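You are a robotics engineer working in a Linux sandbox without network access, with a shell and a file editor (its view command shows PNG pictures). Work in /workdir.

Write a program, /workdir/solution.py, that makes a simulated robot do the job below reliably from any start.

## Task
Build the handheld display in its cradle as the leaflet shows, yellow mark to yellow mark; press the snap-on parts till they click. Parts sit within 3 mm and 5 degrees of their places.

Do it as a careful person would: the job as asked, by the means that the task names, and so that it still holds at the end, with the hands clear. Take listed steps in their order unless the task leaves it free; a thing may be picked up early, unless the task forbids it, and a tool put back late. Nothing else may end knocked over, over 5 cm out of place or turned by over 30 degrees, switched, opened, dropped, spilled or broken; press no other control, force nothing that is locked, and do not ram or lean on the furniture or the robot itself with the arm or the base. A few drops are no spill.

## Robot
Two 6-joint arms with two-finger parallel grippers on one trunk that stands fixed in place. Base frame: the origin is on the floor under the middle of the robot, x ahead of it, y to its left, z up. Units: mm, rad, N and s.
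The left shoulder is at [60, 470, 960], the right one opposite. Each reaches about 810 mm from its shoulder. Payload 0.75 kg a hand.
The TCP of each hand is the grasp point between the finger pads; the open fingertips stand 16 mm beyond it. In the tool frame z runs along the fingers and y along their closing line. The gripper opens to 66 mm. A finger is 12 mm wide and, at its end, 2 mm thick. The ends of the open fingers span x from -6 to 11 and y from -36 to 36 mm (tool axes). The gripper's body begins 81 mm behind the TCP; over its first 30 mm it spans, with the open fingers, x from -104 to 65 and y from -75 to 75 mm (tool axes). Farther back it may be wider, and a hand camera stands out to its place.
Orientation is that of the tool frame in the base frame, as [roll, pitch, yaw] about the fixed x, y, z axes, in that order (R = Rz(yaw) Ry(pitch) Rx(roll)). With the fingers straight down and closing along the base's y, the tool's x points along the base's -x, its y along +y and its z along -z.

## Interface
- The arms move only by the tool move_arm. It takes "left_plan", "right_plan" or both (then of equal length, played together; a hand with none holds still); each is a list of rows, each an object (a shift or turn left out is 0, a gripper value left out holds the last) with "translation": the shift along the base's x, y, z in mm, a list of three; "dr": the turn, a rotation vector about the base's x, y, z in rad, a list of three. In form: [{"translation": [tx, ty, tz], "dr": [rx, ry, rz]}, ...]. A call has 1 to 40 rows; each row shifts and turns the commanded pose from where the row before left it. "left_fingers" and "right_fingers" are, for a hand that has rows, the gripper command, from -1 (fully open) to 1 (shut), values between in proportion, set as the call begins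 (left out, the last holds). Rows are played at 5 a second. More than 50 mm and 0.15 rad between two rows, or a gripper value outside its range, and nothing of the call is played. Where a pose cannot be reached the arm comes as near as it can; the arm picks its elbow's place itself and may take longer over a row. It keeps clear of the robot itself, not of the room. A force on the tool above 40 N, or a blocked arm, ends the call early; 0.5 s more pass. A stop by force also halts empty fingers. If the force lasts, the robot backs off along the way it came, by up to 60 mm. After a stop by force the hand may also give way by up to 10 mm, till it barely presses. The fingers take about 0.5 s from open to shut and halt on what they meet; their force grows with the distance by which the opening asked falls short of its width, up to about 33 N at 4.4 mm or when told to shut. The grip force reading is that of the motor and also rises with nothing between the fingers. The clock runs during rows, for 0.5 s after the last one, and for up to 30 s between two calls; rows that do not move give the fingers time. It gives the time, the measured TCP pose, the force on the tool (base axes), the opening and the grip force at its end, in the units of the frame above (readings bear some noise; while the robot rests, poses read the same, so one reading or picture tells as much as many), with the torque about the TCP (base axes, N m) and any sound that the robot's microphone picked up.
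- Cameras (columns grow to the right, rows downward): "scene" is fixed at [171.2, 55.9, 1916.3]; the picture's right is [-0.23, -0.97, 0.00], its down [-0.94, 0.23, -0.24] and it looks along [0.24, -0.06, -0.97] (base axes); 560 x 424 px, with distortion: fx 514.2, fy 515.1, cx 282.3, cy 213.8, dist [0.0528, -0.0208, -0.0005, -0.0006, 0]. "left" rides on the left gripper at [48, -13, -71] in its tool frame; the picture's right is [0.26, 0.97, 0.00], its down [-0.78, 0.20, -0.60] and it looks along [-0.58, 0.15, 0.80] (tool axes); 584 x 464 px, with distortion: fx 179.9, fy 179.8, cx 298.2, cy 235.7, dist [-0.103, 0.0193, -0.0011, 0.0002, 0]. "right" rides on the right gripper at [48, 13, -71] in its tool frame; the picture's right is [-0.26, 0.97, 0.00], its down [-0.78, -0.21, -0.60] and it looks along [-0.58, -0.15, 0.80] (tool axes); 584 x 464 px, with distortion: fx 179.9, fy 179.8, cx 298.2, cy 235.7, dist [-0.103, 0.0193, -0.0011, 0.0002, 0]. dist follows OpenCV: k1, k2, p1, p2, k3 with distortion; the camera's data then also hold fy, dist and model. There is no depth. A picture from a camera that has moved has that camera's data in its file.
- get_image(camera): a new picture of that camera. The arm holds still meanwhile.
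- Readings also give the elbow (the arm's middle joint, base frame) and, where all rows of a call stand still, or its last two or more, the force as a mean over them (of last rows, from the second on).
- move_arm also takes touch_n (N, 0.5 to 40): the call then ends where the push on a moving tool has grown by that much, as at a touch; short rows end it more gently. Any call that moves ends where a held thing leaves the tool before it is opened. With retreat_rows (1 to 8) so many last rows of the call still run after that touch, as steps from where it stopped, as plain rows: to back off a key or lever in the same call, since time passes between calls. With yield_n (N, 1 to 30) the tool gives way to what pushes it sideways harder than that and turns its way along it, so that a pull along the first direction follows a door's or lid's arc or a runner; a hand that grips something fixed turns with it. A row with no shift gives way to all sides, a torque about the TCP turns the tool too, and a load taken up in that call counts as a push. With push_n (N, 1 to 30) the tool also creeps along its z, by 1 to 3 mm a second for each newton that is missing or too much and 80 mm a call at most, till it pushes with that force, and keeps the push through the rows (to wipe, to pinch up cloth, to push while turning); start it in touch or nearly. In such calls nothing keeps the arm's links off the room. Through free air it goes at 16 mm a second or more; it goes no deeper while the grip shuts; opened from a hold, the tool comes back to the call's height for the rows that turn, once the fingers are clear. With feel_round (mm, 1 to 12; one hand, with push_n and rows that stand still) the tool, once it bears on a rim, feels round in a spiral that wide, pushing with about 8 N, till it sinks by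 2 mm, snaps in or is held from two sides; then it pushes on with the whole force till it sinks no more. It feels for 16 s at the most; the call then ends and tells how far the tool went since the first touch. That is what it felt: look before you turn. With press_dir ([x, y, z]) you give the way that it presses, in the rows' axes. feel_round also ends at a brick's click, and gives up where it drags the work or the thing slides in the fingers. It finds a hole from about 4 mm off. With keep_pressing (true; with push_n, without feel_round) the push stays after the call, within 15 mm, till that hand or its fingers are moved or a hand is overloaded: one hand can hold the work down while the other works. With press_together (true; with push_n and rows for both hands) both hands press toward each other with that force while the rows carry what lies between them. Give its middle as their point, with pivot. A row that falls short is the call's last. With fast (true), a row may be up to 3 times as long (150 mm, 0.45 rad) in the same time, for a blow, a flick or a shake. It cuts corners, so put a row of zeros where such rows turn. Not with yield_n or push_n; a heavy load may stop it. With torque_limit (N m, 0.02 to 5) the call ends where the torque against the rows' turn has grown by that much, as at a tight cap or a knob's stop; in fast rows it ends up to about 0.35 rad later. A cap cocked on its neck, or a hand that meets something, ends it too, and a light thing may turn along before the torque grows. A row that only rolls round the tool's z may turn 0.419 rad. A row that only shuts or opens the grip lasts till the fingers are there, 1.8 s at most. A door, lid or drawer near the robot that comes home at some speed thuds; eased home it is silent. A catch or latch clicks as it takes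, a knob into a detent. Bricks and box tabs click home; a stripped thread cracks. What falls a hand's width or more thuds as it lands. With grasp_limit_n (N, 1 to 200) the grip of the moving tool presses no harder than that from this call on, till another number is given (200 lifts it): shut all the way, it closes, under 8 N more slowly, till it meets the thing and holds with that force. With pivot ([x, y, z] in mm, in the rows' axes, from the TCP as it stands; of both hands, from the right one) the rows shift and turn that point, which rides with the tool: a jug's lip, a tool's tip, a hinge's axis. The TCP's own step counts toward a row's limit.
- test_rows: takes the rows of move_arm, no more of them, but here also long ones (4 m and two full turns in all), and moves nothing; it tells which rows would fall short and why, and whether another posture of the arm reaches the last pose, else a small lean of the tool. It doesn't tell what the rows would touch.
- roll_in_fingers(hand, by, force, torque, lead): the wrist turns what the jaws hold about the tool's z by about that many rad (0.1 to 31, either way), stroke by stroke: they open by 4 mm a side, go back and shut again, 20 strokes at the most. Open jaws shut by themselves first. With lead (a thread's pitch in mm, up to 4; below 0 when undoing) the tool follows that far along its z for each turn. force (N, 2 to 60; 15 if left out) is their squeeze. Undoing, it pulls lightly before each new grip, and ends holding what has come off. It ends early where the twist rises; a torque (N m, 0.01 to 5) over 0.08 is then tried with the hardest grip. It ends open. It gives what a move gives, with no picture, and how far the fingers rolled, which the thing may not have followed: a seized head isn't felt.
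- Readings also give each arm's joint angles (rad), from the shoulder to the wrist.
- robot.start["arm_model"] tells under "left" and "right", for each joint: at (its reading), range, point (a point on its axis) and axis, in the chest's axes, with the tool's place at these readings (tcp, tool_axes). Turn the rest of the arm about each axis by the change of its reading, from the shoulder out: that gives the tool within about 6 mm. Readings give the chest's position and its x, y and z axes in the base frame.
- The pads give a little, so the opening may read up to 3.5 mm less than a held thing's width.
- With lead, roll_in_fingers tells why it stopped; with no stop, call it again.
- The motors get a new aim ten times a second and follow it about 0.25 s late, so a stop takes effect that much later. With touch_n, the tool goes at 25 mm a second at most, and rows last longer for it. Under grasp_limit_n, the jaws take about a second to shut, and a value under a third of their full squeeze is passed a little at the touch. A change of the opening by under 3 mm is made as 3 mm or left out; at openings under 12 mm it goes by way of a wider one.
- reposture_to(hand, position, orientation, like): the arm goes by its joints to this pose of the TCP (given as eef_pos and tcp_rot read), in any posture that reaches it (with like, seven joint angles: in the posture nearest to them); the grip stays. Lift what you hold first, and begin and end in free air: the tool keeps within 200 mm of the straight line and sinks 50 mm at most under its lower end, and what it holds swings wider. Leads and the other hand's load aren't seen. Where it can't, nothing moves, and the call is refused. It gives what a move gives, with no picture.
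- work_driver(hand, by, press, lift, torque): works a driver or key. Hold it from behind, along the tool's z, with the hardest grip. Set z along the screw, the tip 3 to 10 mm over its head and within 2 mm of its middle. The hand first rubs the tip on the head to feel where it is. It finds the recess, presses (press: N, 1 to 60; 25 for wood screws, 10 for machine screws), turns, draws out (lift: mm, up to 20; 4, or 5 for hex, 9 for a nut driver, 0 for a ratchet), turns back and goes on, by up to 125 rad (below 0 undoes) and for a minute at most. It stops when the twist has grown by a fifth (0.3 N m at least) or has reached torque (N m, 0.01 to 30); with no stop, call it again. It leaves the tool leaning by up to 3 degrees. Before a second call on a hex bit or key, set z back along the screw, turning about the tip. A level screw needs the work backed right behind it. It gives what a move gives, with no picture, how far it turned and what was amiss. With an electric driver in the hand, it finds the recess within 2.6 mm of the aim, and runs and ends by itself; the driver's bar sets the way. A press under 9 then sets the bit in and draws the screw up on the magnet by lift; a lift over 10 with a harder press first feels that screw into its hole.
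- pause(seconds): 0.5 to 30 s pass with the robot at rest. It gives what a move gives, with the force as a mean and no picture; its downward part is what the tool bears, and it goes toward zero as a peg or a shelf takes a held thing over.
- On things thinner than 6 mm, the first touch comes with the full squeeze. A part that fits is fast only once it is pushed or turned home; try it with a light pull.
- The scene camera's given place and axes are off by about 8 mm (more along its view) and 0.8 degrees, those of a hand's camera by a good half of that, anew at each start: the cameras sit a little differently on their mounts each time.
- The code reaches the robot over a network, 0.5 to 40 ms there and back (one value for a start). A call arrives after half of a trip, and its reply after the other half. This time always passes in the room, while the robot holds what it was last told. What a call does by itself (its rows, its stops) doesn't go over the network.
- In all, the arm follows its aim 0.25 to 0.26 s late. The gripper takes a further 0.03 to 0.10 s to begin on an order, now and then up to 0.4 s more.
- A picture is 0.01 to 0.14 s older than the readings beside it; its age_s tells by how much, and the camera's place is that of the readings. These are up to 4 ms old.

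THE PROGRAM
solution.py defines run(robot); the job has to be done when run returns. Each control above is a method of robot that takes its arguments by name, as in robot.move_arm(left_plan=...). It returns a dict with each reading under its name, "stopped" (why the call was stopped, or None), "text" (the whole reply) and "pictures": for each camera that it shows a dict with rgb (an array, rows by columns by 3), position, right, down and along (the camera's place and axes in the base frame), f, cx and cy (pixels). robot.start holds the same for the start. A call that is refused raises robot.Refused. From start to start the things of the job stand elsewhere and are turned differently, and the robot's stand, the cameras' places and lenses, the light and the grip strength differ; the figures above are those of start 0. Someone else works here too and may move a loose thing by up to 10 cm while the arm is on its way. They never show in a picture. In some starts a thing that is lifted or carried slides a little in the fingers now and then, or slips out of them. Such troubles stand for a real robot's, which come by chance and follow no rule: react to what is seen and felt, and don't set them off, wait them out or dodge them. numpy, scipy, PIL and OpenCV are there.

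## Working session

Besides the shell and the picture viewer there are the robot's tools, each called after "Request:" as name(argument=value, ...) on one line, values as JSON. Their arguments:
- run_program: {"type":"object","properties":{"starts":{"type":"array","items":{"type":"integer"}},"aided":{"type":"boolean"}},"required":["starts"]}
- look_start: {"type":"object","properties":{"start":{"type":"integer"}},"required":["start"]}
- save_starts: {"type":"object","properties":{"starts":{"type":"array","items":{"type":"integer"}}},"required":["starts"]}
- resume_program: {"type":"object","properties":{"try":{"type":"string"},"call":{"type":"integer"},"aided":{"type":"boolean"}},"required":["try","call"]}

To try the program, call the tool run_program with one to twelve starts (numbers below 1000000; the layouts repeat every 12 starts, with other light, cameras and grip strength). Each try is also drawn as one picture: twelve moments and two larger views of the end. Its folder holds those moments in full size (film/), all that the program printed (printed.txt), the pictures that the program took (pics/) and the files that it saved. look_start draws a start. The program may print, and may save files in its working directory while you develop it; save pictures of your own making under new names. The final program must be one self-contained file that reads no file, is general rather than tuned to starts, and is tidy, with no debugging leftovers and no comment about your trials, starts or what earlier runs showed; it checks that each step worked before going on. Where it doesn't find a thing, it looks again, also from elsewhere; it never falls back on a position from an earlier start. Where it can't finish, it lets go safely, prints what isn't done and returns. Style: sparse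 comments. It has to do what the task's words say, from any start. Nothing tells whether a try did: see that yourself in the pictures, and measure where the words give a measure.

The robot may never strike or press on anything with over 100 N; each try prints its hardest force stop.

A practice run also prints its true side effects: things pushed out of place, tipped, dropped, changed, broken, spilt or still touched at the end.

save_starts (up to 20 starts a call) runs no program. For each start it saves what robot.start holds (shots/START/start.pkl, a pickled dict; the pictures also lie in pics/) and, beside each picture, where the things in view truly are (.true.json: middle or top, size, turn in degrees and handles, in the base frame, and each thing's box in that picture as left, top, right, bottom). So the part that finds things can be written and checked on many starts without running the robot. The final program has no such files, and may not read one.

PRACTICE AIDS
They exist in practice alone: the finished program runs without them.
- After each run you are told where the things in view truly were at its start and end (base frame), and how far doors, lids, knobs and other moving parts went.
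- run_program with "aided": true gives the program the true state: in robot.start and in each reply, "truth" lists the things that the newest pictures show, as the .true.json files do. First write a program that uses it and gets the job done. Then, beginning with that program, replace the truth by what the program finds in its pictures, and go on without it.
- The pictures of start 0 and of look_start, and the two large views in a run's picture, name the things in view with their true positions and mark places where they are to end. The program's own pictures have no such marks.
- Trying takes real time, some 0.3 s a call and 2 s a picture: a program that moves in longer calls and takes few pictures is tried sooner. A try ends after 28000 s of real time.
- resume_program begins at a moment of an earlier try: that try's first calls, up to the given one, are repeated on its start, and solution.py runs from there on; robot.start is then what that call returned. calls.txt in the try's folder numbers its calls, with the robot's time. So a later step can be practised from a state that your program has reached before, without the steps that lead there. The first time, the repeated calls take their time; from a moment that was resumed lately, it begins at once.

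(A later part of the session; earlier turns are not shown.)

```bash
cd /workdir && cat src/a_head.py src/b_solids.py src/c_parts.py
```

```text
"""Assembles the handheld display in its cradle, guided by the two hand cameras."""
from collections import namedtuple
from contextlib import suppress
from copy import copy
from itertools import product

import cv2
import numpy as np
from numpy.lib.stride_tricks import sliding_window_view
from scipy.linalg import block_diag
from scipy.ndimage import gaussian_filter1d
from scipy.spatial import ConvexHull
from scipy.spatial.transform import Rotation

cv2.setNumThreads(1)
DEG = np.pi / 180
LEVER = np.array([1, 1, 1, 150, 150, 150])


# ---------------------------------------------------------------- poses (4 x 4, mm)

def pose(p=(0, 0, 0), rot=None):
    T = np.eye(4)
    T[:3, 3] = p
    if rot is not None:
        T[:3, :3] = rot
    return T


def rotation(v):
    return cv2.Rodrigues(np.asarray(v, float))[0]


def twist(d):
    return pose(d[:3], rotation(d[3:]))


def untwist(T):
    return np.r_[T[:3, 3], Rotation.from_matrix(T[:3, :3]).as_rotvec()]


def gap(A, B):
    """The shift and the turn from A to B, in the base's axes."""
    return np.r_[B[:3, 3] - A[:3, 3], Rotation.from_matrix(B[:3, :3] @ A[:3, :3].T).as_rotvec()]


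def inv(T):
    return pose(-T[:3, :3].T @ T[:3, 3], T[:3, :3].T)


def apply(T, pts):
    return np.asarray(pts, float) @ T[:3, :3].T + T[:3, 3]


def flat(x, y, z, yaw=0.0):
    return pose((x, y, z), rotation((0, 0, yaw)))


def leaning(heading, lean):
    """Tool axes with the camera's side towards `heading` and the fingers leaning that way by `lean`."""
    return rotation((0, 0, heading)) @ rotation((0, np.pi - lean, 0)) @ rotation((0, 0, np.pi))


def yaw_of(T):
    return np.arctan2(T[1, 0] - T[0, 1], T[0, 0] + T[1, 1])


def tilt_of(T):
    return np.arccos(np.clip(T[2, 2], -1, 1))


def shifted(T, d):
    return pose(T[:3, 3] + d, T[:3, :3])


def wrap(a, period=2 * np.pi):
    return (a + period / 2) % period - period / 2


def norm(v):
    return np.linalg.norm(v, axis=-1)


def adjoint(T):
    """Carries a twist from the frame T to the frame that T is given in."""
    R, (x, y, z) = T[:3, :3], T[:3, 3]
    return np.block([[R, np.array([[0, -z, y], [z, 0, -x], [-y, x, 0]]) @ R], [np.zeros((3, 3)), R]])


def root(covariance):
    values, vectors = np.linalg.eigh(covariance)
    return vectors * np.sqrt(np.maximum(values, 0))


# ---------------------------------------------------------------- solid models

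class Solid:
    """A convex body, less the convex bodies in `cuts`. A vague one looks too different in each light to go by."""

    def __init__(self, pts, colour=None, cuts=(), edges=True, vague=False):
        self.pts, self.cuts, self.has_edges, self.vague = np.asarray(pts, float), cuts, edges and not vague, vague
        self.colour = None if colour is None else np.asarray(colour, float)
        hull = ConvexHull(self.pts)
        eq = hull.equations
        face = (np.abs((eq[:, None] - eq[None]) * [1, 1, 1, 0.02]).max(2) < 2e-3).argmax(1)
        self.planes = eq[np.unique(face)]
        self.centre = (self.pts.min(0) + self.pts.max(0)) / 2
        self.radius = norm(self.pts - self.centre).max()
        self.edges = sorted((*sorted(np.delete(tri, k)), eq[i, :3].tolist(), eq[j, :3].tolist())
                            for i, tri in enumerate(hull.simplices) for k, j in enumerate(hull.neighbors[i])
                            if face[i] < face[j])

    def span(self, origin, rays):
        """Where each ray enters and leaves, and the faces there."""
        slope = rays @ self.planes[:, :3].T
        slope[slope == 0] = 1e-12
        t = -(self.planes[:, :3] @ origin + self.planes[:, 3]) / slope
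        near, far = np.where(slope < 0, t, -np.inf), np.where(slope > 0, t, np.inf)
        i, j, k = near.argmax(1), far.argmin(1), np.arange(len(rays))
        return near[k, i], far[k, j], self.planes[i, :3], self.planes[j, :3]

    def hit(self, origin, rays):
        t, leave, normal, _ = self.span(origin, rays)
        colour = np.tile(self.colour, (len(rays), 1))
        spans = [cut.span(origin, rays) for cut in self.cuts]
        for _ in range(min(len(spans), 2)):
            for cut, (t0, t1, _, n1) in zip(self.cuts, spans):
                inside = (t0 <= t + 1e-6) & (t1 > t)
                t[inside], normal[inside] = t1[inside], -n1[inside]
                colour[inside] = self.colour if cut.colour is None else cut.colour
        return np.where((t < leave) & (t > 0), t, np.inf), normal, colour


class Shape:
    """Solids in one frame, with points along their edges. The first solid is the main one."""

    def __init__(self, solids, step=2.5, glossy=False):
        self.solids, self.face, self.glossy, self.light, rows = solids, solids[0].pts[:, 2].max(), glossy, 1.0, []
        for body in [b for s in solids for b in (s, *s.cuts) if b.has_edges]:
            for i, j, n0, n1 in body.edges:
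                a, d = body.pts[i], body.pts[j] - body.pts[i]
                count = max(1, int(norm(d) / step + 0.37))
                rows += [[*(a + d * (k + 0.5) / count), *(d / count), *n0, *n1] for k in range(count)]
        rows = np.array(rows).reshape(-1, 4, 3)
        self.pts, self.along, self.n0, self.n1 = rows.transpose(1, 0, 2)
        self.sharp = (self.n0 * self.n1).sum(1) < 0.8
        self.corners = np.vstack([s.pts for s in solids])
        self.low, self.high = self.corners.min(0), self.corners.max(0)


def loft(*layers):
    return [(x, y, z) for outline, z in layers for x, y in outline]


def rect(length, width, x=0.0, y=0.0, corner=0.0):
    a, b = length / 2, width / 2
    if not corner:
        return [(x + sx * a, y + sy * b) for sx in (-1, 1) for sy in (-1, 1)]
    return [(x + sx * (a - corner + corner * np.cos(t)), y + sy * (b - corner + corner * np.sin(t)))
            for sx in (-1, 1) for sy in (-1, 1) for t in np.linspace(0, np.pi / 2, 4)]


def disc(diameter, x=0.0, y=0.0):
    n = 12 if diameter < 10 else 20 if diameter < 25 else 32
    r = diameter / 2 / np.cos(0.8 * np.pi / n)
    return [(x + r * np.cos(t), y + r * np.sin(t)) for t in np.arange(n) * 2 * np.pi / n]


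def slab(outline, z0, z1, *looks, **options):
    return Solid(loft((outline, z0), (outline, z1)), *looks, **options)


def cast(scene, origin, rays):
    """Depth, shaded colour and index in `scene` (-1: the bench, -2: something vague) along unit rays."""
    depth = np.where(rays[:, 2] < -1e-3, (BENCH_Z - origin[2]) / np.minimum(rays[:, 2], -1e-3), 1e6)
    colour, owner = np.tile(np.array(BENCH, float), (len(rays), 1)), np.full(len(rays), -1)
    for index, (shape, T) in enumerate(scene):
        o, local = apply(inv(T), origin), rays @ T[:3, :3]
        for solid in shape.solids:
            v = solid.centre - o
            reach = v @ v - solid.radius ** 2
            near = np.flatnonzero(local @ v > np.sqrt(reach)) if reach > 0 else np.arange(len(rays))
            if len(near):
                t, normal, albedo = solid.hit(o, local[near])
                first = t < depth[near]
                k = near[first]
                depth[k], owner[k] = t[first], -2 if solid.vague else index
                colour[k] = shape.light * albedo[first] * (0.6 + 0.4 * np.maximum(normal[first] @ T[2, :3], 0))[:, None]
    return depth, colour, owner


# ---------------------------------------------------------------- the parts (x towards the yellow end, foot at z = 0)

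BENCH_Z = 740.0
BENCH, FOAM, PINK = (45, 135, 125), (68, 68, 73), (240, 170, 190)
WHITE, YELLOW, RED, BLACK = (245, 245, 240), (238, 212, 70), (228, 85, 82), (15, 15, 15)
SIDES = (-1, 1)
POSTS = [(60 * i, 15 * j) for i in SIDES for j in SIDES]


def guide(length, width, x, y, z0, z1, z2, vague=False):
    """A white bar with a roof."""
    ridge = rect(length, 0.2, x, y) if length > width else rect(0.2, width, x, y)
    return Solid(loft((rect(length, width, x, y), z0), (rect(length, width, x, y), z1), (ridge, z2)), WHITE, vague=vague)


def cradle_shape():
    return Shape([slab(rect(196.2, 103.3), 0, 8.5, (205, 212, 215)), slab(rect(10, 40, 91.2), 8.5, 8.7, (240, 228, 110)),
                  *(guide(7, 43.5, 79.6 * i, 0, 8.5, 13.9, 18.9, True) for i in SIDES),
                  *(guide(27, 7, 57 * i, 33.15 * j, 8.5, 13.9, 18.9, True) for i in SIDES for j in SIDES),
                  *(slab(disc(3.6, 90.5 * i, 44.3 * j), 8.5, 8.8, (70, 72, 75)) for i in SIDES for j in SIDES)])


def shell_shape():
    grey, dark = (95, 100, 108), (60, 64, 70)
    return Shape([
        slab(rect(150, 57.7, corner=4), 0.5, 12.8, grey, [slab(rect(144.4, 52, corner=1.5), 3.7, 12.81, edges=False)]),
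        slab(disc(35, 30.2), 3.7, 6.5, (125, 130, 138), [slab(disc(29.4, 30.2), 3.69, 6.51, dark)]),
        slab(rect(6.2, 24.3, 2.2), 3.7, 4.5, RED), slab(rect(3, 24, 74), 8, 14.4, YELLOW),
        *(slab(disc(4.7, *p), 3.7, 21.5, (125, 100, 25)) for p in POSTS),
        *(Solid(loft((disc(4.7, *p), 21.5), (disc(2.4, *p), 24)), (200, 160, 60)) for p in POSTS),
        *(slab(rect(1.7, 44.5, 71.5 * i), 3.7, 15.2, dark, edges=False) for i in SIDES),
        *(slab(rect(23.7, 1.7, 58 * i, 25.1 * j), 3.7, 15.2, dark, edges=False) for i in SIDES for j in SIDES)])


def board_shape():
    steel = (185, 190, 190)
    keys = [body for y in (-16, 0, 16) for body in (
        slab(rect(8, 8, 27, y), 1.6, 7.5, steel), slab(disc(6.6, 27, y), 7.5, 19.7, (45, 45, 48)),
        slab(disc(4.5, 27, y), 19.7, 24.4, WHITE))]
    return Shape([
        slab(rect(137, 46), 0, 1.6, (58, 140, 85), [slab(disc(5.6, *p), -0.01, 1.61) for p in POSTS]),
        *(guide(2.7, 16, x, 0, 1.6, 4, 6.2) for x in (-50.3, 10.3)),
        *(guide(12, 2.7, x, 17.5 * j, 1.6, 4, 6.2) for x in (-40, 0) for j in SIDES),
        slab(rect(14, 14, -30), 1.6, 1.7, (75, 75, 80)), *keys, slab(rect(14, 12, 54), 1.6, 9.3, steel),
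        slab(disc(8.5, 54), 9.3, 19.2, (110, 140, 130)), slab(disc(4.4, 54), 19.2, 28.6, (150, 160, 160))])


def frame_shape():
    notches = [slab(rect(21.4, 6.72, 0, 19.65 * j), 3.19, 12.01) for j in SIDES]
    return Shape([slab(rect(68, 46), 3.2, 12, WHITE, [slab(rect(59.2, 41.2), 5.8, 12.01, WHITE, edges=False), *notches]),
                  slab(rect(56, 31), 0, 3.2, WHITE)])


def bezel_shape():
    return Shape([slab(rect(72.4, 50.4), 4, 5, (135, 150, 155), [slab(rect(54, 35), 3.99, 5.01)]),
                  slab(rect(72.4, 50.4), 0, 4, (80, 85, 90), [slab(rect(70, 48), -0.01, 4.01)])])


def cover_shape():
    holes = [disc(11.6, 54), rect(54, 35, -20), *(disc(9.6, 27, y) for y in (-16, 0, 16))]
    return Shape([slab(rect(150, 58), 0, 22, (242, 180, 90), [
        *(slab(hole, 19.9, 22.01) for hole in holes), slab(rect(145, 53), -0.01, 20, (90, 60, 30), edges=False)])])


def finger_shape(side):
    def across(x, z):
        return [(x, side * (-0.1 + (16 - z) * 0.0918), z), (x, side * (1.94 + (16 - z) * 0.405), z)]

    wedge = [p for x, z in ((4.3, 16), (-5.4, 16), (16.1, -40), (14, -50), (-28.2, -50)) for p in across(x, z)]
    knuckle = [(x, side * y, z) for x, z in disc(18.3, 14.6, -49.8) for y in (6.5, 24.9 - (z + 49.8) / 10)]
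    heel = [(x, side * y, z) for y in (5.5, 25)
            for x, z in ((-27.5, -47), (-29.6, -54.5), (-27, -57), (-21, -58.8), (15, -58.8), (15, -47))]
    stem = [(x, side * y, z) for x in (-22, 14) for y in (6.7, 26) for z in (-55, -85)]
    return Shape([Solid(np.add(pts, (3.1, 0, 0.5)), BLACK, edges=sharp)
                  for pts, sharp in ((wedge, True), (knuckle, True), (heel, False), (stem, False))], 1.5)


def bore(colour):
    return [slab(disc(5.4), -0.01, 6, np.multiply(colour, 0.55), edges=False)]


def cap_shape(colour):
    return Shape([slab(disc(12.8), 0, 12, colour, bore(colour))], 1.5)


def rolled(shape, angle):
    """The shape as it lies after rolling about its y axis. At a right angle its foot is towards -x."""
    def moved(solid):
        return Solid(apply(T, solid.pts), solid.colour, [moved(cut) for cut in solid.cuts], solid.has_edges)

    T = twist(np.array([0, 0, 0, 0, angle, 0]))
    corners = apply(T, shape.corners)
    T[:3, 3] = -(corners[:, 0].min() + corners[:, 0].max()) / 2, 0, -corners[:, 2].min()
    return Shape([moved(solid) for solid in shape.solids], 1.5, shape.glossy)


SHAPES = {
    "cradle": cradle_shape(),
    "shell": shell_shape(),
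    "speaker": Shape([slab(disc(28), 0, 9.9, (190, 200, 200)), slab(disc(24.3), 9.9, 10, (72, 75, 78))]),
    "held speaker": Shape([slab(disc(25.6), 0, 10, (72, 75, 78))]),
    "battery": Shape([slab(rect(44, 33.5, -2.8), 0, 9.8, (90, 145, 230)), slab(rect(5.6, 33.5, 22), 0, 9.8, RED),
                      slab(rect(34, 4.5, -3), 9.8, 9.82, (140, 175, 235), edges=False)]),
    "spacer": Shape([slab(disc(12), 0, 13, WHITE, [slab(disc(5.5), -0.01, 13.01, (110, 110, 110))])], 1.5),
    "board": board_shape(),
    "frame": frame_shape(),
    "light guide": Shape([slab(rect(58, 40), 0, 3, (190, 230, 245))]),
    "diffuser": Shape([slab(rect(58, 40), 0, 1, WHITE)]),
    "screen": Shape([slab(rect(58, 40), 0, 2, (38, 42, 46)), slab(rect(4.2, 28.4, -26.9), 2, 2.2, (215, 160, 50))],
                    glossy=True),
    "bezel": bezel_shape(),
    "cover": cover_shape(),
    "red cap": cap_shape(RED),
    "yellow cap": cap_shape(YELLOW),
    "green cap": cap_shape((80, 185, 110)),
    "knob": Shape([slab(disc(21.5), 0.1, 15.9, (35, 37, 42)), slab(disc(21.4), 15.9, 16, (70, 70, 75)),
                   slab(disc(21.4), 0, 0.1, (70, 70, 75), bore((40, 40, 45)), edges=False)], 1.5),
}
SMALL = ("spacer", "red cap", "yellow cap", "green cap", "knob")
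TIPPED = {"tipped " + kind: rolled(SHAPES[kind], np.pi / 2) for kind in (*SMALL, "speaker", "battery")}
FLIPPED = {"flipped " + kind: rolled(SHAPES[kind], np.pi) for kind in (*SMALL[1:], "speaker", "screen")}
FLIPPED["flipped battery"] = Shape([slab(rect(49.6, 33.5), 0, 9.8, (90, 145, 230))])
SHAPES.update(TIPPED | FLIPPED)
FINGERS = [finger_shape(side) for side in SIDES]


def floor(colour):
    return [(Shape([slab(rect(300, 300), -1, 0, colour, edges=False)]), np.eye(4))]


def rest(pedestal=None, height=0):
    """What lies right under a part that waits on a foam holder."""
    solids = [slab(rect(190, 120) if pedestal else rect(60, 60), -height - 5, -height, FOAM, edges=False)]
    if pedestal:
        solids.append(slab(rect(*pedestal), -height, 4 if height < 12 else 0, PINK))
    return [(Shape([solid]), np.eye(4)) for solid in solids]


# the two holders' plates, and where on them the parts wait
HOLDERS = [
    (Shape([slab(rect(284, 244), 0, 5, FOAM)], 10), {"board": (-50, -85), "frame": (95, -85), "light guide": (-92, 0),
                                                    "diffuser": (0, 0), "screen": (92, 0), "bezel": (0, 85)}),
    (Shape([slab(rect(208, 96), 0, 6, FOAM)], 10), {"red cap": (-78, 25), "yellow cap": (-26, 25), "green cap": (26, 25),
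                                                   "knob": (78, 25)})]

# for each part: the height of its foot while it waits, what it waits on, and the turn after which it looks alike
WAITING = {
    "cradle": (740, [], 2 * np.pi), "shell": (740, [], 2 * np.pi), "cover": (740, [], 2 * np.pi),
    "battery": (740, [], 2 * np.pi), "speaker": (740, [], 0),
    "board": (757, rest((120, 34), 12), 2 * np.pi), "frame": (757, rest((56, 34), 12), np.pi),
    "light guide": (757, rest((46, 28), 12), np.pi), "diffuser": (757, rest((46, 28), 12), np.pi),
    "screen": (757, rest((46, 28), 12), 2 * np.pi), "bezel": (753, rest((60, 38), 8), np.pi),
    **{kind: (746, rest(), 0) for kind in SMALL}, **{kind: (740, [], np.pi) for kind in TIPPED}}
WAITING.update({kind: (740, [], min(WAITING[kind.removeprefix("flipped ")][2], np.pi)) for kind in FLIPPED})
```

```bash
cd /workdir && cat src/d_vision.py src/e_belief.py
```

```text
# ---------------------------------------------------------------- fitting models to pictures

class View:
    """A picture, its lens and the best known pose of its camera."""
    lenses = {}

    def __init__(self, picture):
        self.rgb = np.asarray(picture["rgb"], np.float32)
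        self.f = np.array([picture["f"], picture.get("fy", picture["f"])])
        self.c = np.array([picture["cx"], picture["cy"]])
        self.dist = np.array(picture.get("dist", [0] * 5), float)
        self.size = np.array(self.rgb.shape[1::-1])
        axes = np.array([picture["right"], picture["down"], picture["along"]], float).T
        self.T = pose(picture["position"], Rotation.from_matrix(axes).as_matrix())
        self.blurred = {}

    def pixels(self, q):
        z = np.maximum(q[..., 2], 0.2 * norm(q[..., :2]) + 1e-6)
        x, y = q[..., 0] / z, q[..., 1] / z
        k1, k2, p1, p2, k3 = self.dist
        r = x * x + y * y
        gain = 1 + r * (k1 + r * (k2 + r * k3))
        return np.stack([x * gain + 2 * p1 * x * y + p2 * (r + 2 * x * x),
                         y * gain + 2 * p2 * x * y + p1 * (r + 2 * y * y)], -1) * self.f + self.c

    def project(self, pts):
        return self.pixels(apply(inv(self.T), pts))

    def rays(self, uv):
        key = (*self.f, *self.c, *self.dist)
        if key not in self.lenses:
            grid = np.stack(np.meshgrid(*map(np.arange, self.size)), -1).reshape(-1, 1, 2).astype(np.float32)
            K = np.array([[self.f[0], 0, self.c[0]], [0, self.f[1], self.c[1]], [0, 0, 1]])
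            xy = cv2.undistortPointsIter(grid, K, self.dist, None, None, (cv2.TERM_CRITERIA_COUNT, 30, 0))
            self.lenses[key] = xy.reshape(*self.size[::-1], 2)
        xy = lookup(self.lenses[key], uv).astype(float)
        d = np.concatenate([xy, np.ones_like(xy[..., :1])], -1) @ self.T[:3, :3].T
        return d / norm(d)[..., None]

    def shows(self, uv, margin=3):
        """The gripper's body may fill the lowest fifth of a picture."""
        return ((uv > margin) & (uv < self.size * [1, 0.8] - 1 - margin)).all(-1)

    def image(self, scale):
        if scale not in self.blurred:
            self.blurred[scale] = cv2.GaussianBlur(self.rgb, (0, 0), 0.6 * scale) if scale > 1 else self.rgb
        return self.blurred[scale]


def lookup(image, uv):
    pts = np.asarray(uv, np.float32).reshape(-1, 2)
    padded = np.vstack([pts, np.zeros((1024 - len(pts) % 1024, 2), np.float32)]).reshape(-1, 1024, 2)
    out = cv2.remap(image, padded, None, cv2.INTER_LINEAR, borderMode=cv2.BORDER_REPLICATE)
    return out.reshape(-1, *image.shape[2:])[:len(pts)].reshape(*np.shape(uv)[:-1], *image.shape[2:])


class Edges:
    """The visible edge points of the bodies in `group`, each with the colour profile expected across it."""
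    TAPS = np.arange(-3.25, 3.3, 0.5)

    def __init__(self, view, group, others=(), scale=1, most=900):
        self.view, self.scale, eye = view, scale, view.T[:3, 3]
        parts = []
        for index, (shape, T) in enumerate(group):
            sight = shape.pts - apply(inv(T), eye)
            k = np.flatnonzero(shape.sharp | ((shape.n0 * sight).sum(1) * (shape.n1 * sight).sum(1) < 0))
            parts.append(np.c_[apply(T, shape.pts[k]), shape.along[k] @ T[:3, :3].T, np.full(len(k), index), k])
        parts = np.vstack(parts)
        parts = parts[view.shows(view.project(parts[:, :3]), 4 * scale)]
        scene = [*group, *others]
        sight = parts[:, :3] - eye
        parts = parts[cast(scene, eye, sight / norm(sight)[:, None])[0] > norm(sight) - 0.7]
        uv = view.project(parts[:, :3])
        tangent = (view.project(parts[:, :3] + 0.01 * parts[:, 3:6]) - uv) * 100
        length = norm(tangent) + 1e-6
        spacing = max(2.0 * scale, length.sum() / most)
        keep = np.diff(np.cumsum(np.minimum(length / spacing, 1)) // 1, prepend=0) > 0
        parts, uv, tangent = parts[keep], uv[keep], (tangent / length[:, None])[keep]
        normal = tangent[:, ::-1] * [1, -1]

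        taps = uv[:, None] + normal[:, None] * self.TAPS[:, None] * scale
        depth, colour, owner = cast(scene, eye, view.rays(taps).reshape(-1, 3))
        depth, owner = depth.reshape(-1, 14), owner.reshape(-1, 14)
        far = norm(parts[:, :3] - eye)[:, None]
        own = ((owner == parts[:, 6:7]) & (np.abs(depth - far) < 0.03 * scale * far))[:, 6:8].any(1)
        covered = ((owner >= len(group)) & (depth < far - 1) | (owner == -2)).any(1) | ~view.shows(taps, 0).all(1)
        colour = colour.reshape(-1, 14, 3)
        step = norm(colour[:, 7] - colour[:, 6])
        slope = gaussian_filter1d(np.diff(colour, axis=1), 1.7, axis=1, mode="constant")
        k = own & ~covered & (step > 8)
        self.pts, self.source = parts[k, :3], parts[k, 6:].astype(int)
        self.uv, self.normal, self.tangent, self.slope = uv[k], normal[k], tangent[k], slope[k]
        self.contrast = np.sqrt((self.slope ** 2).sum((1, 2)))
        self.weight = self.contrast / (self.contrast + 25)

    def response(self, reach):
        """How well each profile matches the picture at shifts of half a scaled pixel, within +-reach steps."""
        along = np.arange(-reach - 6.5, reach + 7) * 0.5 * self.scale
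        line = self.uv[:, None] + self.normal[:, None] * along[:, None]
        image = self.view.image(self.scale)
        seen = sum(lookup(image, line + self.tangent[:, None] * k * self.scale) for k in (-0.8, 0, 0.8)) / 3
        seen = sliding_window_view(np.diff(seen, axis=1), 13, axis=1)
        window = np.exp(-0.5 * (np.arange(-6, 7) / 4.0) ** 2).astype(np.float32)
        match = np.einsum("nscw,nwc->ns", seen, (self.slope * window[:, None]).astype(np.float32))
        energy = np.einsum("nscw,w->ns", seen * seen, window)
        expected = np.sqrt(np.einsum("nwc,w->n", self.slope ** 2, window))[:, None]
        match = match / expected / np.sqrt(energy + 4 + (0.2 * expected) ** 2)
        return np.where(self.view.shows(line[:, 6:-7], 0), match, 0)

    def bleed(self):
        """Which way, and how much, each edge is pushed by a bright side that is overexposed."""
        behind, ahead = (lookup(self.view.rgb, self.uv + side * 2.5 * self.normal).mean(1) for side in SIDES)
        return np.clip((behind - ahead) / 60, -1, 1) * np.clip((np.maximum(behind, ahead) - 225) / 25, 0.25, 1)

    def jacobian(self, frame):
        """Pixels across each edge for a small twist of the group in `frame`."""
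        local = apply(inv(frame), self.pts)
        steps = np.diag([0.01] * 3 + [1e-4] * 3)
        return np.stack([((self.view.project(apply(frame @ twist(d), local)) - self.uv) * self.normal).sum(1) / d.sum()
                         for d in steps], 1)


def peaks(table, centre, width):
    """Per row: place (in steps from the middle) and height of the best peak near `centre`."""
    reach = table.shape[1] // 2
    steps = np.arange(-reach, reach + 1)
    is_peak = np.zeros(table.shape, bool)
    is_peak[:, 1:-1] = (table[:, 1:-1] >= table[:, :-2]) & (table[:, 1:-1] > table[:, 2:])
    best = np.where(is_peak, table * np.exp(-0.5 * ((steps - centre[:, None]) / width) ** 2), 0).argmax(1)
    best, rows = np.clip(best, 1, 2 * reach - 1), np.arange(len(table))
    a, b, c = table[rows, best - 1], table[rows, best], table[rows, best + 1]
    return (best - reach + np.clip(0.5 * (a - c) / np.minimum(a - 2 * b + c, -1e-6), -1, 1),
            np.where(is_peak[rows, best], np.maximum(b, 0), 0))


def search(table, J, weight, spread):
    """The twist within the prior `spread` that puts most edges on a response."""
    reach, rows, rng = table.shape[1] // 2, np.arange(len(table)), np.random.default_rng(0)
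    gain = np.pad(np.maximum(table, 0) ** 2 * weight[:, None], ((0, 0), (1, 1))) / weight.sum()
    gain, J = gaussian_filter1d(gain, 1.0, axis=1), (J @ spread).astype(np.float32)
    best = np.zeros((1, 6))
    for width in (1.1, 0.45, 0.2, 0.08):
        trial = np.vstack([best, best[rng.integers(len(best), size=1200)] + width * rng.standard_normal((1200, 6))])
        index = np.clip(np.rint(trial.astype(np.float32) @ J.T).astype(int) + reach + 1, 0, 2 * reach + 2)
        best = trial[np.argsort(0.004 * (trial ** 2).sum(1) - gain[rows, index].sum(1))[:12]]
    return spread @ best[0]


BLEED = 0.8


class Fit:
    """Moves `group` as one body till its edges lie on the picture's.

    `doubt` is the covariance of a twist in `frame` beforehand. The picture alone says: info @ twist = pull.
    """

    def __init__(self, view, group, frame, doubt, others=()):
        doubt = doubt + np.diag([1e-4] * 3 + [1e-8] * 3)
        prior, spread = np.linalg.inv(doubt), root(doubt)
        self.frame, self.score, self.count = frame, 0.0, 0
        play = norm(spread[:3]).max() * view.f[0] / norm(frame[:3, 3] - view.T[:3, 3])
        size = np.ptp(view.project(np.vstack([apply(T, s.corners) for s, T in group])), axis=0).min()
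        scales = (4, 2, 1, 1) if play > 6 and size > 60 else (2, 1, 1) if play > 1.5 and size > 25 else (1, 1)
        for stage, scale in enumerate(scales):
            move = self.frame @ inv(frame)
            edges = Edges(view, [(s, move @ T) for s, T in group], others, scale, 350 if scale > 1 else 800)
            self.count = len(edges.pts)
            if self.count < 5:
                self.score = 0.0
                break
            J = edges.jacobian(self.frame) * 2 / scale
            reach = int(np.clip(2.6 * norm(J @ spread).max(), 8, 40)) if stage == 0 else 8
            table = edges.response(reach)
            if group[0][0].glossy:
                table = np.maximum(table, -0.75 * table)
            d = np.r_[search(table, J, edges.weight, spread) if stage == 0 else np.zeros(6), BLEED]
            J, belief = np.c_[J, edges.bleed() / scale], block_diag(prior, BLEED ** -2)
            expected = np.r_[-untwist(inv(frame) @ self.frame), BLEED]
            for width in (3.0, 2.5, 2.0, 1.5, 1.5):
                at, height = peaks(table, J @ d, 1.5 * width)
                w = edges.weight * height ** 2 / (1 + ((at - J @ d) / width) ** 2) ** 2 * min(1.0, 60 / self.count)
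                info = (J.T * w) @ J
                d = np.linalg.solve(info + belief, (J.T * w) @ at + belief @ expected)
            self.frame = self.frame @ twist(d[:6])
            self.info = info[:6, :6] - np.outer(info[6, :6], info[6, :6]) / (info[6, 6] + belief[6, 6])
            self.pull = (self.info + prior) @ untwist(inv(frame) @ self.frame)
            self.edges, self.miss, self.bled = edges, (at - J @ d) * scale / 2, d[6]
            self.agree = height * np.exp(-0.5 * (self.miss / (0.9 * scale)) ** 2)
            self.score = float(self.agree @ edges.weight / edges.weight.sum())


def tint(rgb):
    rgb = np.asarray(rgb, float) + 15
    return rgb / rgb.sum(-1, keepdims=True) - 1 / 3


def colours(view, shape, T, others):
    """Seen and expected colours at points on a body, and which points lie on it and which beside it."""
    uv = view.project(apply(T, shape.corners))
    low, high = uv.min(0), uv.max(0)
    uv = np.stack(np.meshgrid(*np.linspace(low - 4, high + 4, 40).T), -1).reshape(-1, 2)
    uv = uv[view.shows(uv)]
    _, expected, owner = cast([(shape, T), *others], view.T[:3, 3], view.rays(uv))
    return lookup(view.rgb, uv), expected, owner == 0, (owner != 0) & (expected.max(1) > 20)


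def shaded(view, shape, T, others):
    """The shape as dim as it looks in the shadow of the fingers."""
    seen, expected, on, _ = colours(view, shape, T, others)
    shape = copy(shape)
    if on.sum() > 60:
        shape.light = np.clip(np.median(seen[on].sum(1) / expected[on].sum(1)), 0.2, 1)
    return shape


def likeness(view, shape, T, others):
    seen, expected, on, beside = colours(view, shape, T, others)
    if on.sum() < 60:
        return 0.0
    light = np.log((seen.sum(1) + 60) / (expected.sum(1) + 60))
    seen, expected = tint(seen), tint(expected)
    strength = np.clip((seen * expected).sum(1) / (norm(expected) ** 2 + 1e-6), 0.55, 1.4)
    match = np.exp(-(norm(seen - strength[:, None] * expected) / 0.07) ** 2 - (light / 0.9) ** 2)
    _, hue, share = np.unique(np.rint(expected[on] * 7) @ (1, 10, 100), return_inverse=True, return_counts=True)
    return np.average(match[on], weights=share[hue] ** -0.6) * (0.5 + 0.5 * match[beside].sum() / max(beside.sum(), 1))


def mismatch(view, corners, scenes, inside=False):
    """How far the picture is from each scene's colours round `corners`, or just inside the scenes' first bodies."""
    uv = view.project(corners)
    uv = np.stack(np.meshgrid(*np.linspace(uv.min(0) - 4, uv.max(0) + 4, 60).T), -1).reshape(-1, 2)
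    drawn, on = [cast(scene, view.T[:3, 3], view.rays(uv)) for scene in scenes], view.shows(uv)
    if inside:
        on &= np.all([owner == 0 for _, _, owner in drawn], 0)
        on = cv2.erode(on.reshape(60, 60).astype(np.uint8), np.ones((5, 5))).ravel() > 0
    seen, misses = lookup(view.rgb, uv)[on], []
    for _, expected, _ in drawn:
        expected = cv2.GaussianBlur(expected.reshape(60, 60, 3), (0, 0), 1.0).reshape(-1, 3)[on]
        gain = np.clip((seen * expected).sum(0) / ((expected ** 2).sum(0) + 1), 0.5, 2.2)
        misses.append(np.abs(seen - gain * expected).sum() / (on.sum() + 1))
    return np.array(misses) + 1


def slopes(image):
    """Colour gradients along x and y, of unit length where they are strong."""
    image = cv2.GaussianBlur(np.asarray(image, np.float32), (0, 0), 1.0)
    gx, gy = cv2.Sobel(image, -1, 1, 0, scale=1 / 8), cv2.Sobel(image, -1, 0, 1, scale=1 / 8)
    size = np.sqrt((gx * gx + gy * gy).sum(2, keepdims=True) + 12)
    return gx / size, gy / size


def sketch(bodies, eye, centre, cells):
    """The colours that `eye` would see through a level grid round `centre`."""
    rays = np.stack([*np.meshgrid(cells, cells), np.zeros((len(cells),) * 2)], -1).reshape(-1, 3) + centre - eye
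    return cast(bodies, eye, rays / norm(rays)[:, None])[1].reshape(len(cells), -1, 3).astype(np.float32)


def sightings(view, shape, foot, ground, period, count):
    """The flat poses at which the body best matches the picture, laid out on the plane of the body's top."""
    radius, eye, top = norm(shape.corners[:, :2]).max(), view.T[:3, 3], foot + shape.face
    step = float(np.clip(radius / 14, 1.3, 4))
    half, reach = int(radius / step) + (4 if period else 9), 1.1 * (eye[2] - top) + radius
    cells, span = np.arange(-half, half + 1) * step, np.arange(-reach - 8 * step, reach + 8 * step, step)
    pts = np.stack([*np.meshgrid(eye[0] + span, eye[1] + span), np.full((len(span),) * 2, top)], -1)
    uv, mask = view.project(pts), np.ones(view.rgb.shape[:2], np.float32)
    for solid, U in ((solid, U) for s, U in view.fingers for solid in s.solids):
        cv2.fillConvexPoly(mask, cv2.convexHull(view.project(apply(U, solid.pts)).astype(np.int32)), 0)
    clear = (view.shows(uv) * lookup(cv2.erode(mask, np.ones((9, 9))), uv))[..., None]
    seen = [g * clear for g in slopes(lookup(view.image(2 if step > 2 else 1), uv))]
    pts = pts[half:-half, half:-half]
    best, turn = np.zeros(pts.shape[:2], np.float32), np.zeros(pts.shape[:2])

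    def match(plan, rows, columns):
        model = slopes(plan)
        window = np.s_[rows[0]:rows[-1] + len(cells), columns[0]:columns[-1] + len(cells)]
        return (sum(cv2.matchTemplate(a[window], b, cv2.TM_CCORR) for a, b in zip(seen, model))
                / (np.square(model).sum() + 10))

    def bodies(x, y):
        return [(shape, flat(x, y, foot)), *((s, flat(x, y, foot) @ U) for s, U in ground)]

    everywhere = np.arange(len(pts))
    if period:
        plan = sketch(bodies(0, 0), np.array([0, 0, top + 3000]), (0, 0, top), cells)
        for yaw in np.arange(0, period, 2 * step / radius):
            M = cv2.getRotationMatrix2D((half, half), -yaw / DEG, 1)
            score = match(cv2.warpAffine(plan, M, plan.shape[:2], borderMode=cv2.BORDER_REPLICATE), *[everywhere] * 2)
            best, turn = np.maximum(best, score), np.where(score > best, yaw, turn)
    else:
        for rows, columns in product(np.array_split(everywhere, 6), repeat=2):
            centre = pts[rows[len(rows) // 2], columns[len(columns) // 2]]
            best[np.ix_(rows, columns)] = match(sketch(bodies(*centre[:2]), eye, centre, cells), rows, columns)
    found = []
    for _ in range(count):
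        row, column = np.unravel_index(best.argmax(), best.shape)
        if best[row, column] > 0.15:
            found.append(flat(*pts[row, column, :2], foot, turn[row, column]))
        cv2.circle(best, (int(column), int(row)), int(0.6 * radius / step) + 3, 0, -1)
    return found


# ---------------------------------------------------------------- what is known

class Belief:
    """One Kalman filter over the errors of both arms and of every thing's pose."""

    def __init__(self):
        self.P, self.members = np.zeros((0, 0)), []

    def join(self, member, sigmas):
        n = len(self.P)
        self.P = block_diag(self.P, np.diag(np.square(sigmas)))
        self.members.append(member)
        return slice(n, len(self.P))

    def rows(self, *blocks):
        H = np.zeros((len(blocks[0][1]), len(self.P)))
        for slot, block in blocks:
            H[:, slot] += block
        return H

    def loosen(self, slot, sigmas):
        self.P[slot, slot] += np.diag(np.square(sigmas))

    def rewrite(self, slot, H):
        """The errors in `slot` become H times the present errors."""
        self.P[slot] = H @ self.P
        self.P[:, slot] = self.P @ H.T

    def update(self, H, miss, noise):
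        gain = np.linalg.solve(H @ self.P @ H.T + noise, H @ self.P).T
        change = gain @ miss
        self.P -= gain @ H @ self.P
        self.P = (self.P + self.P.T) / 2
        for member in self.members:
            member.correct(change[member.slot])
```

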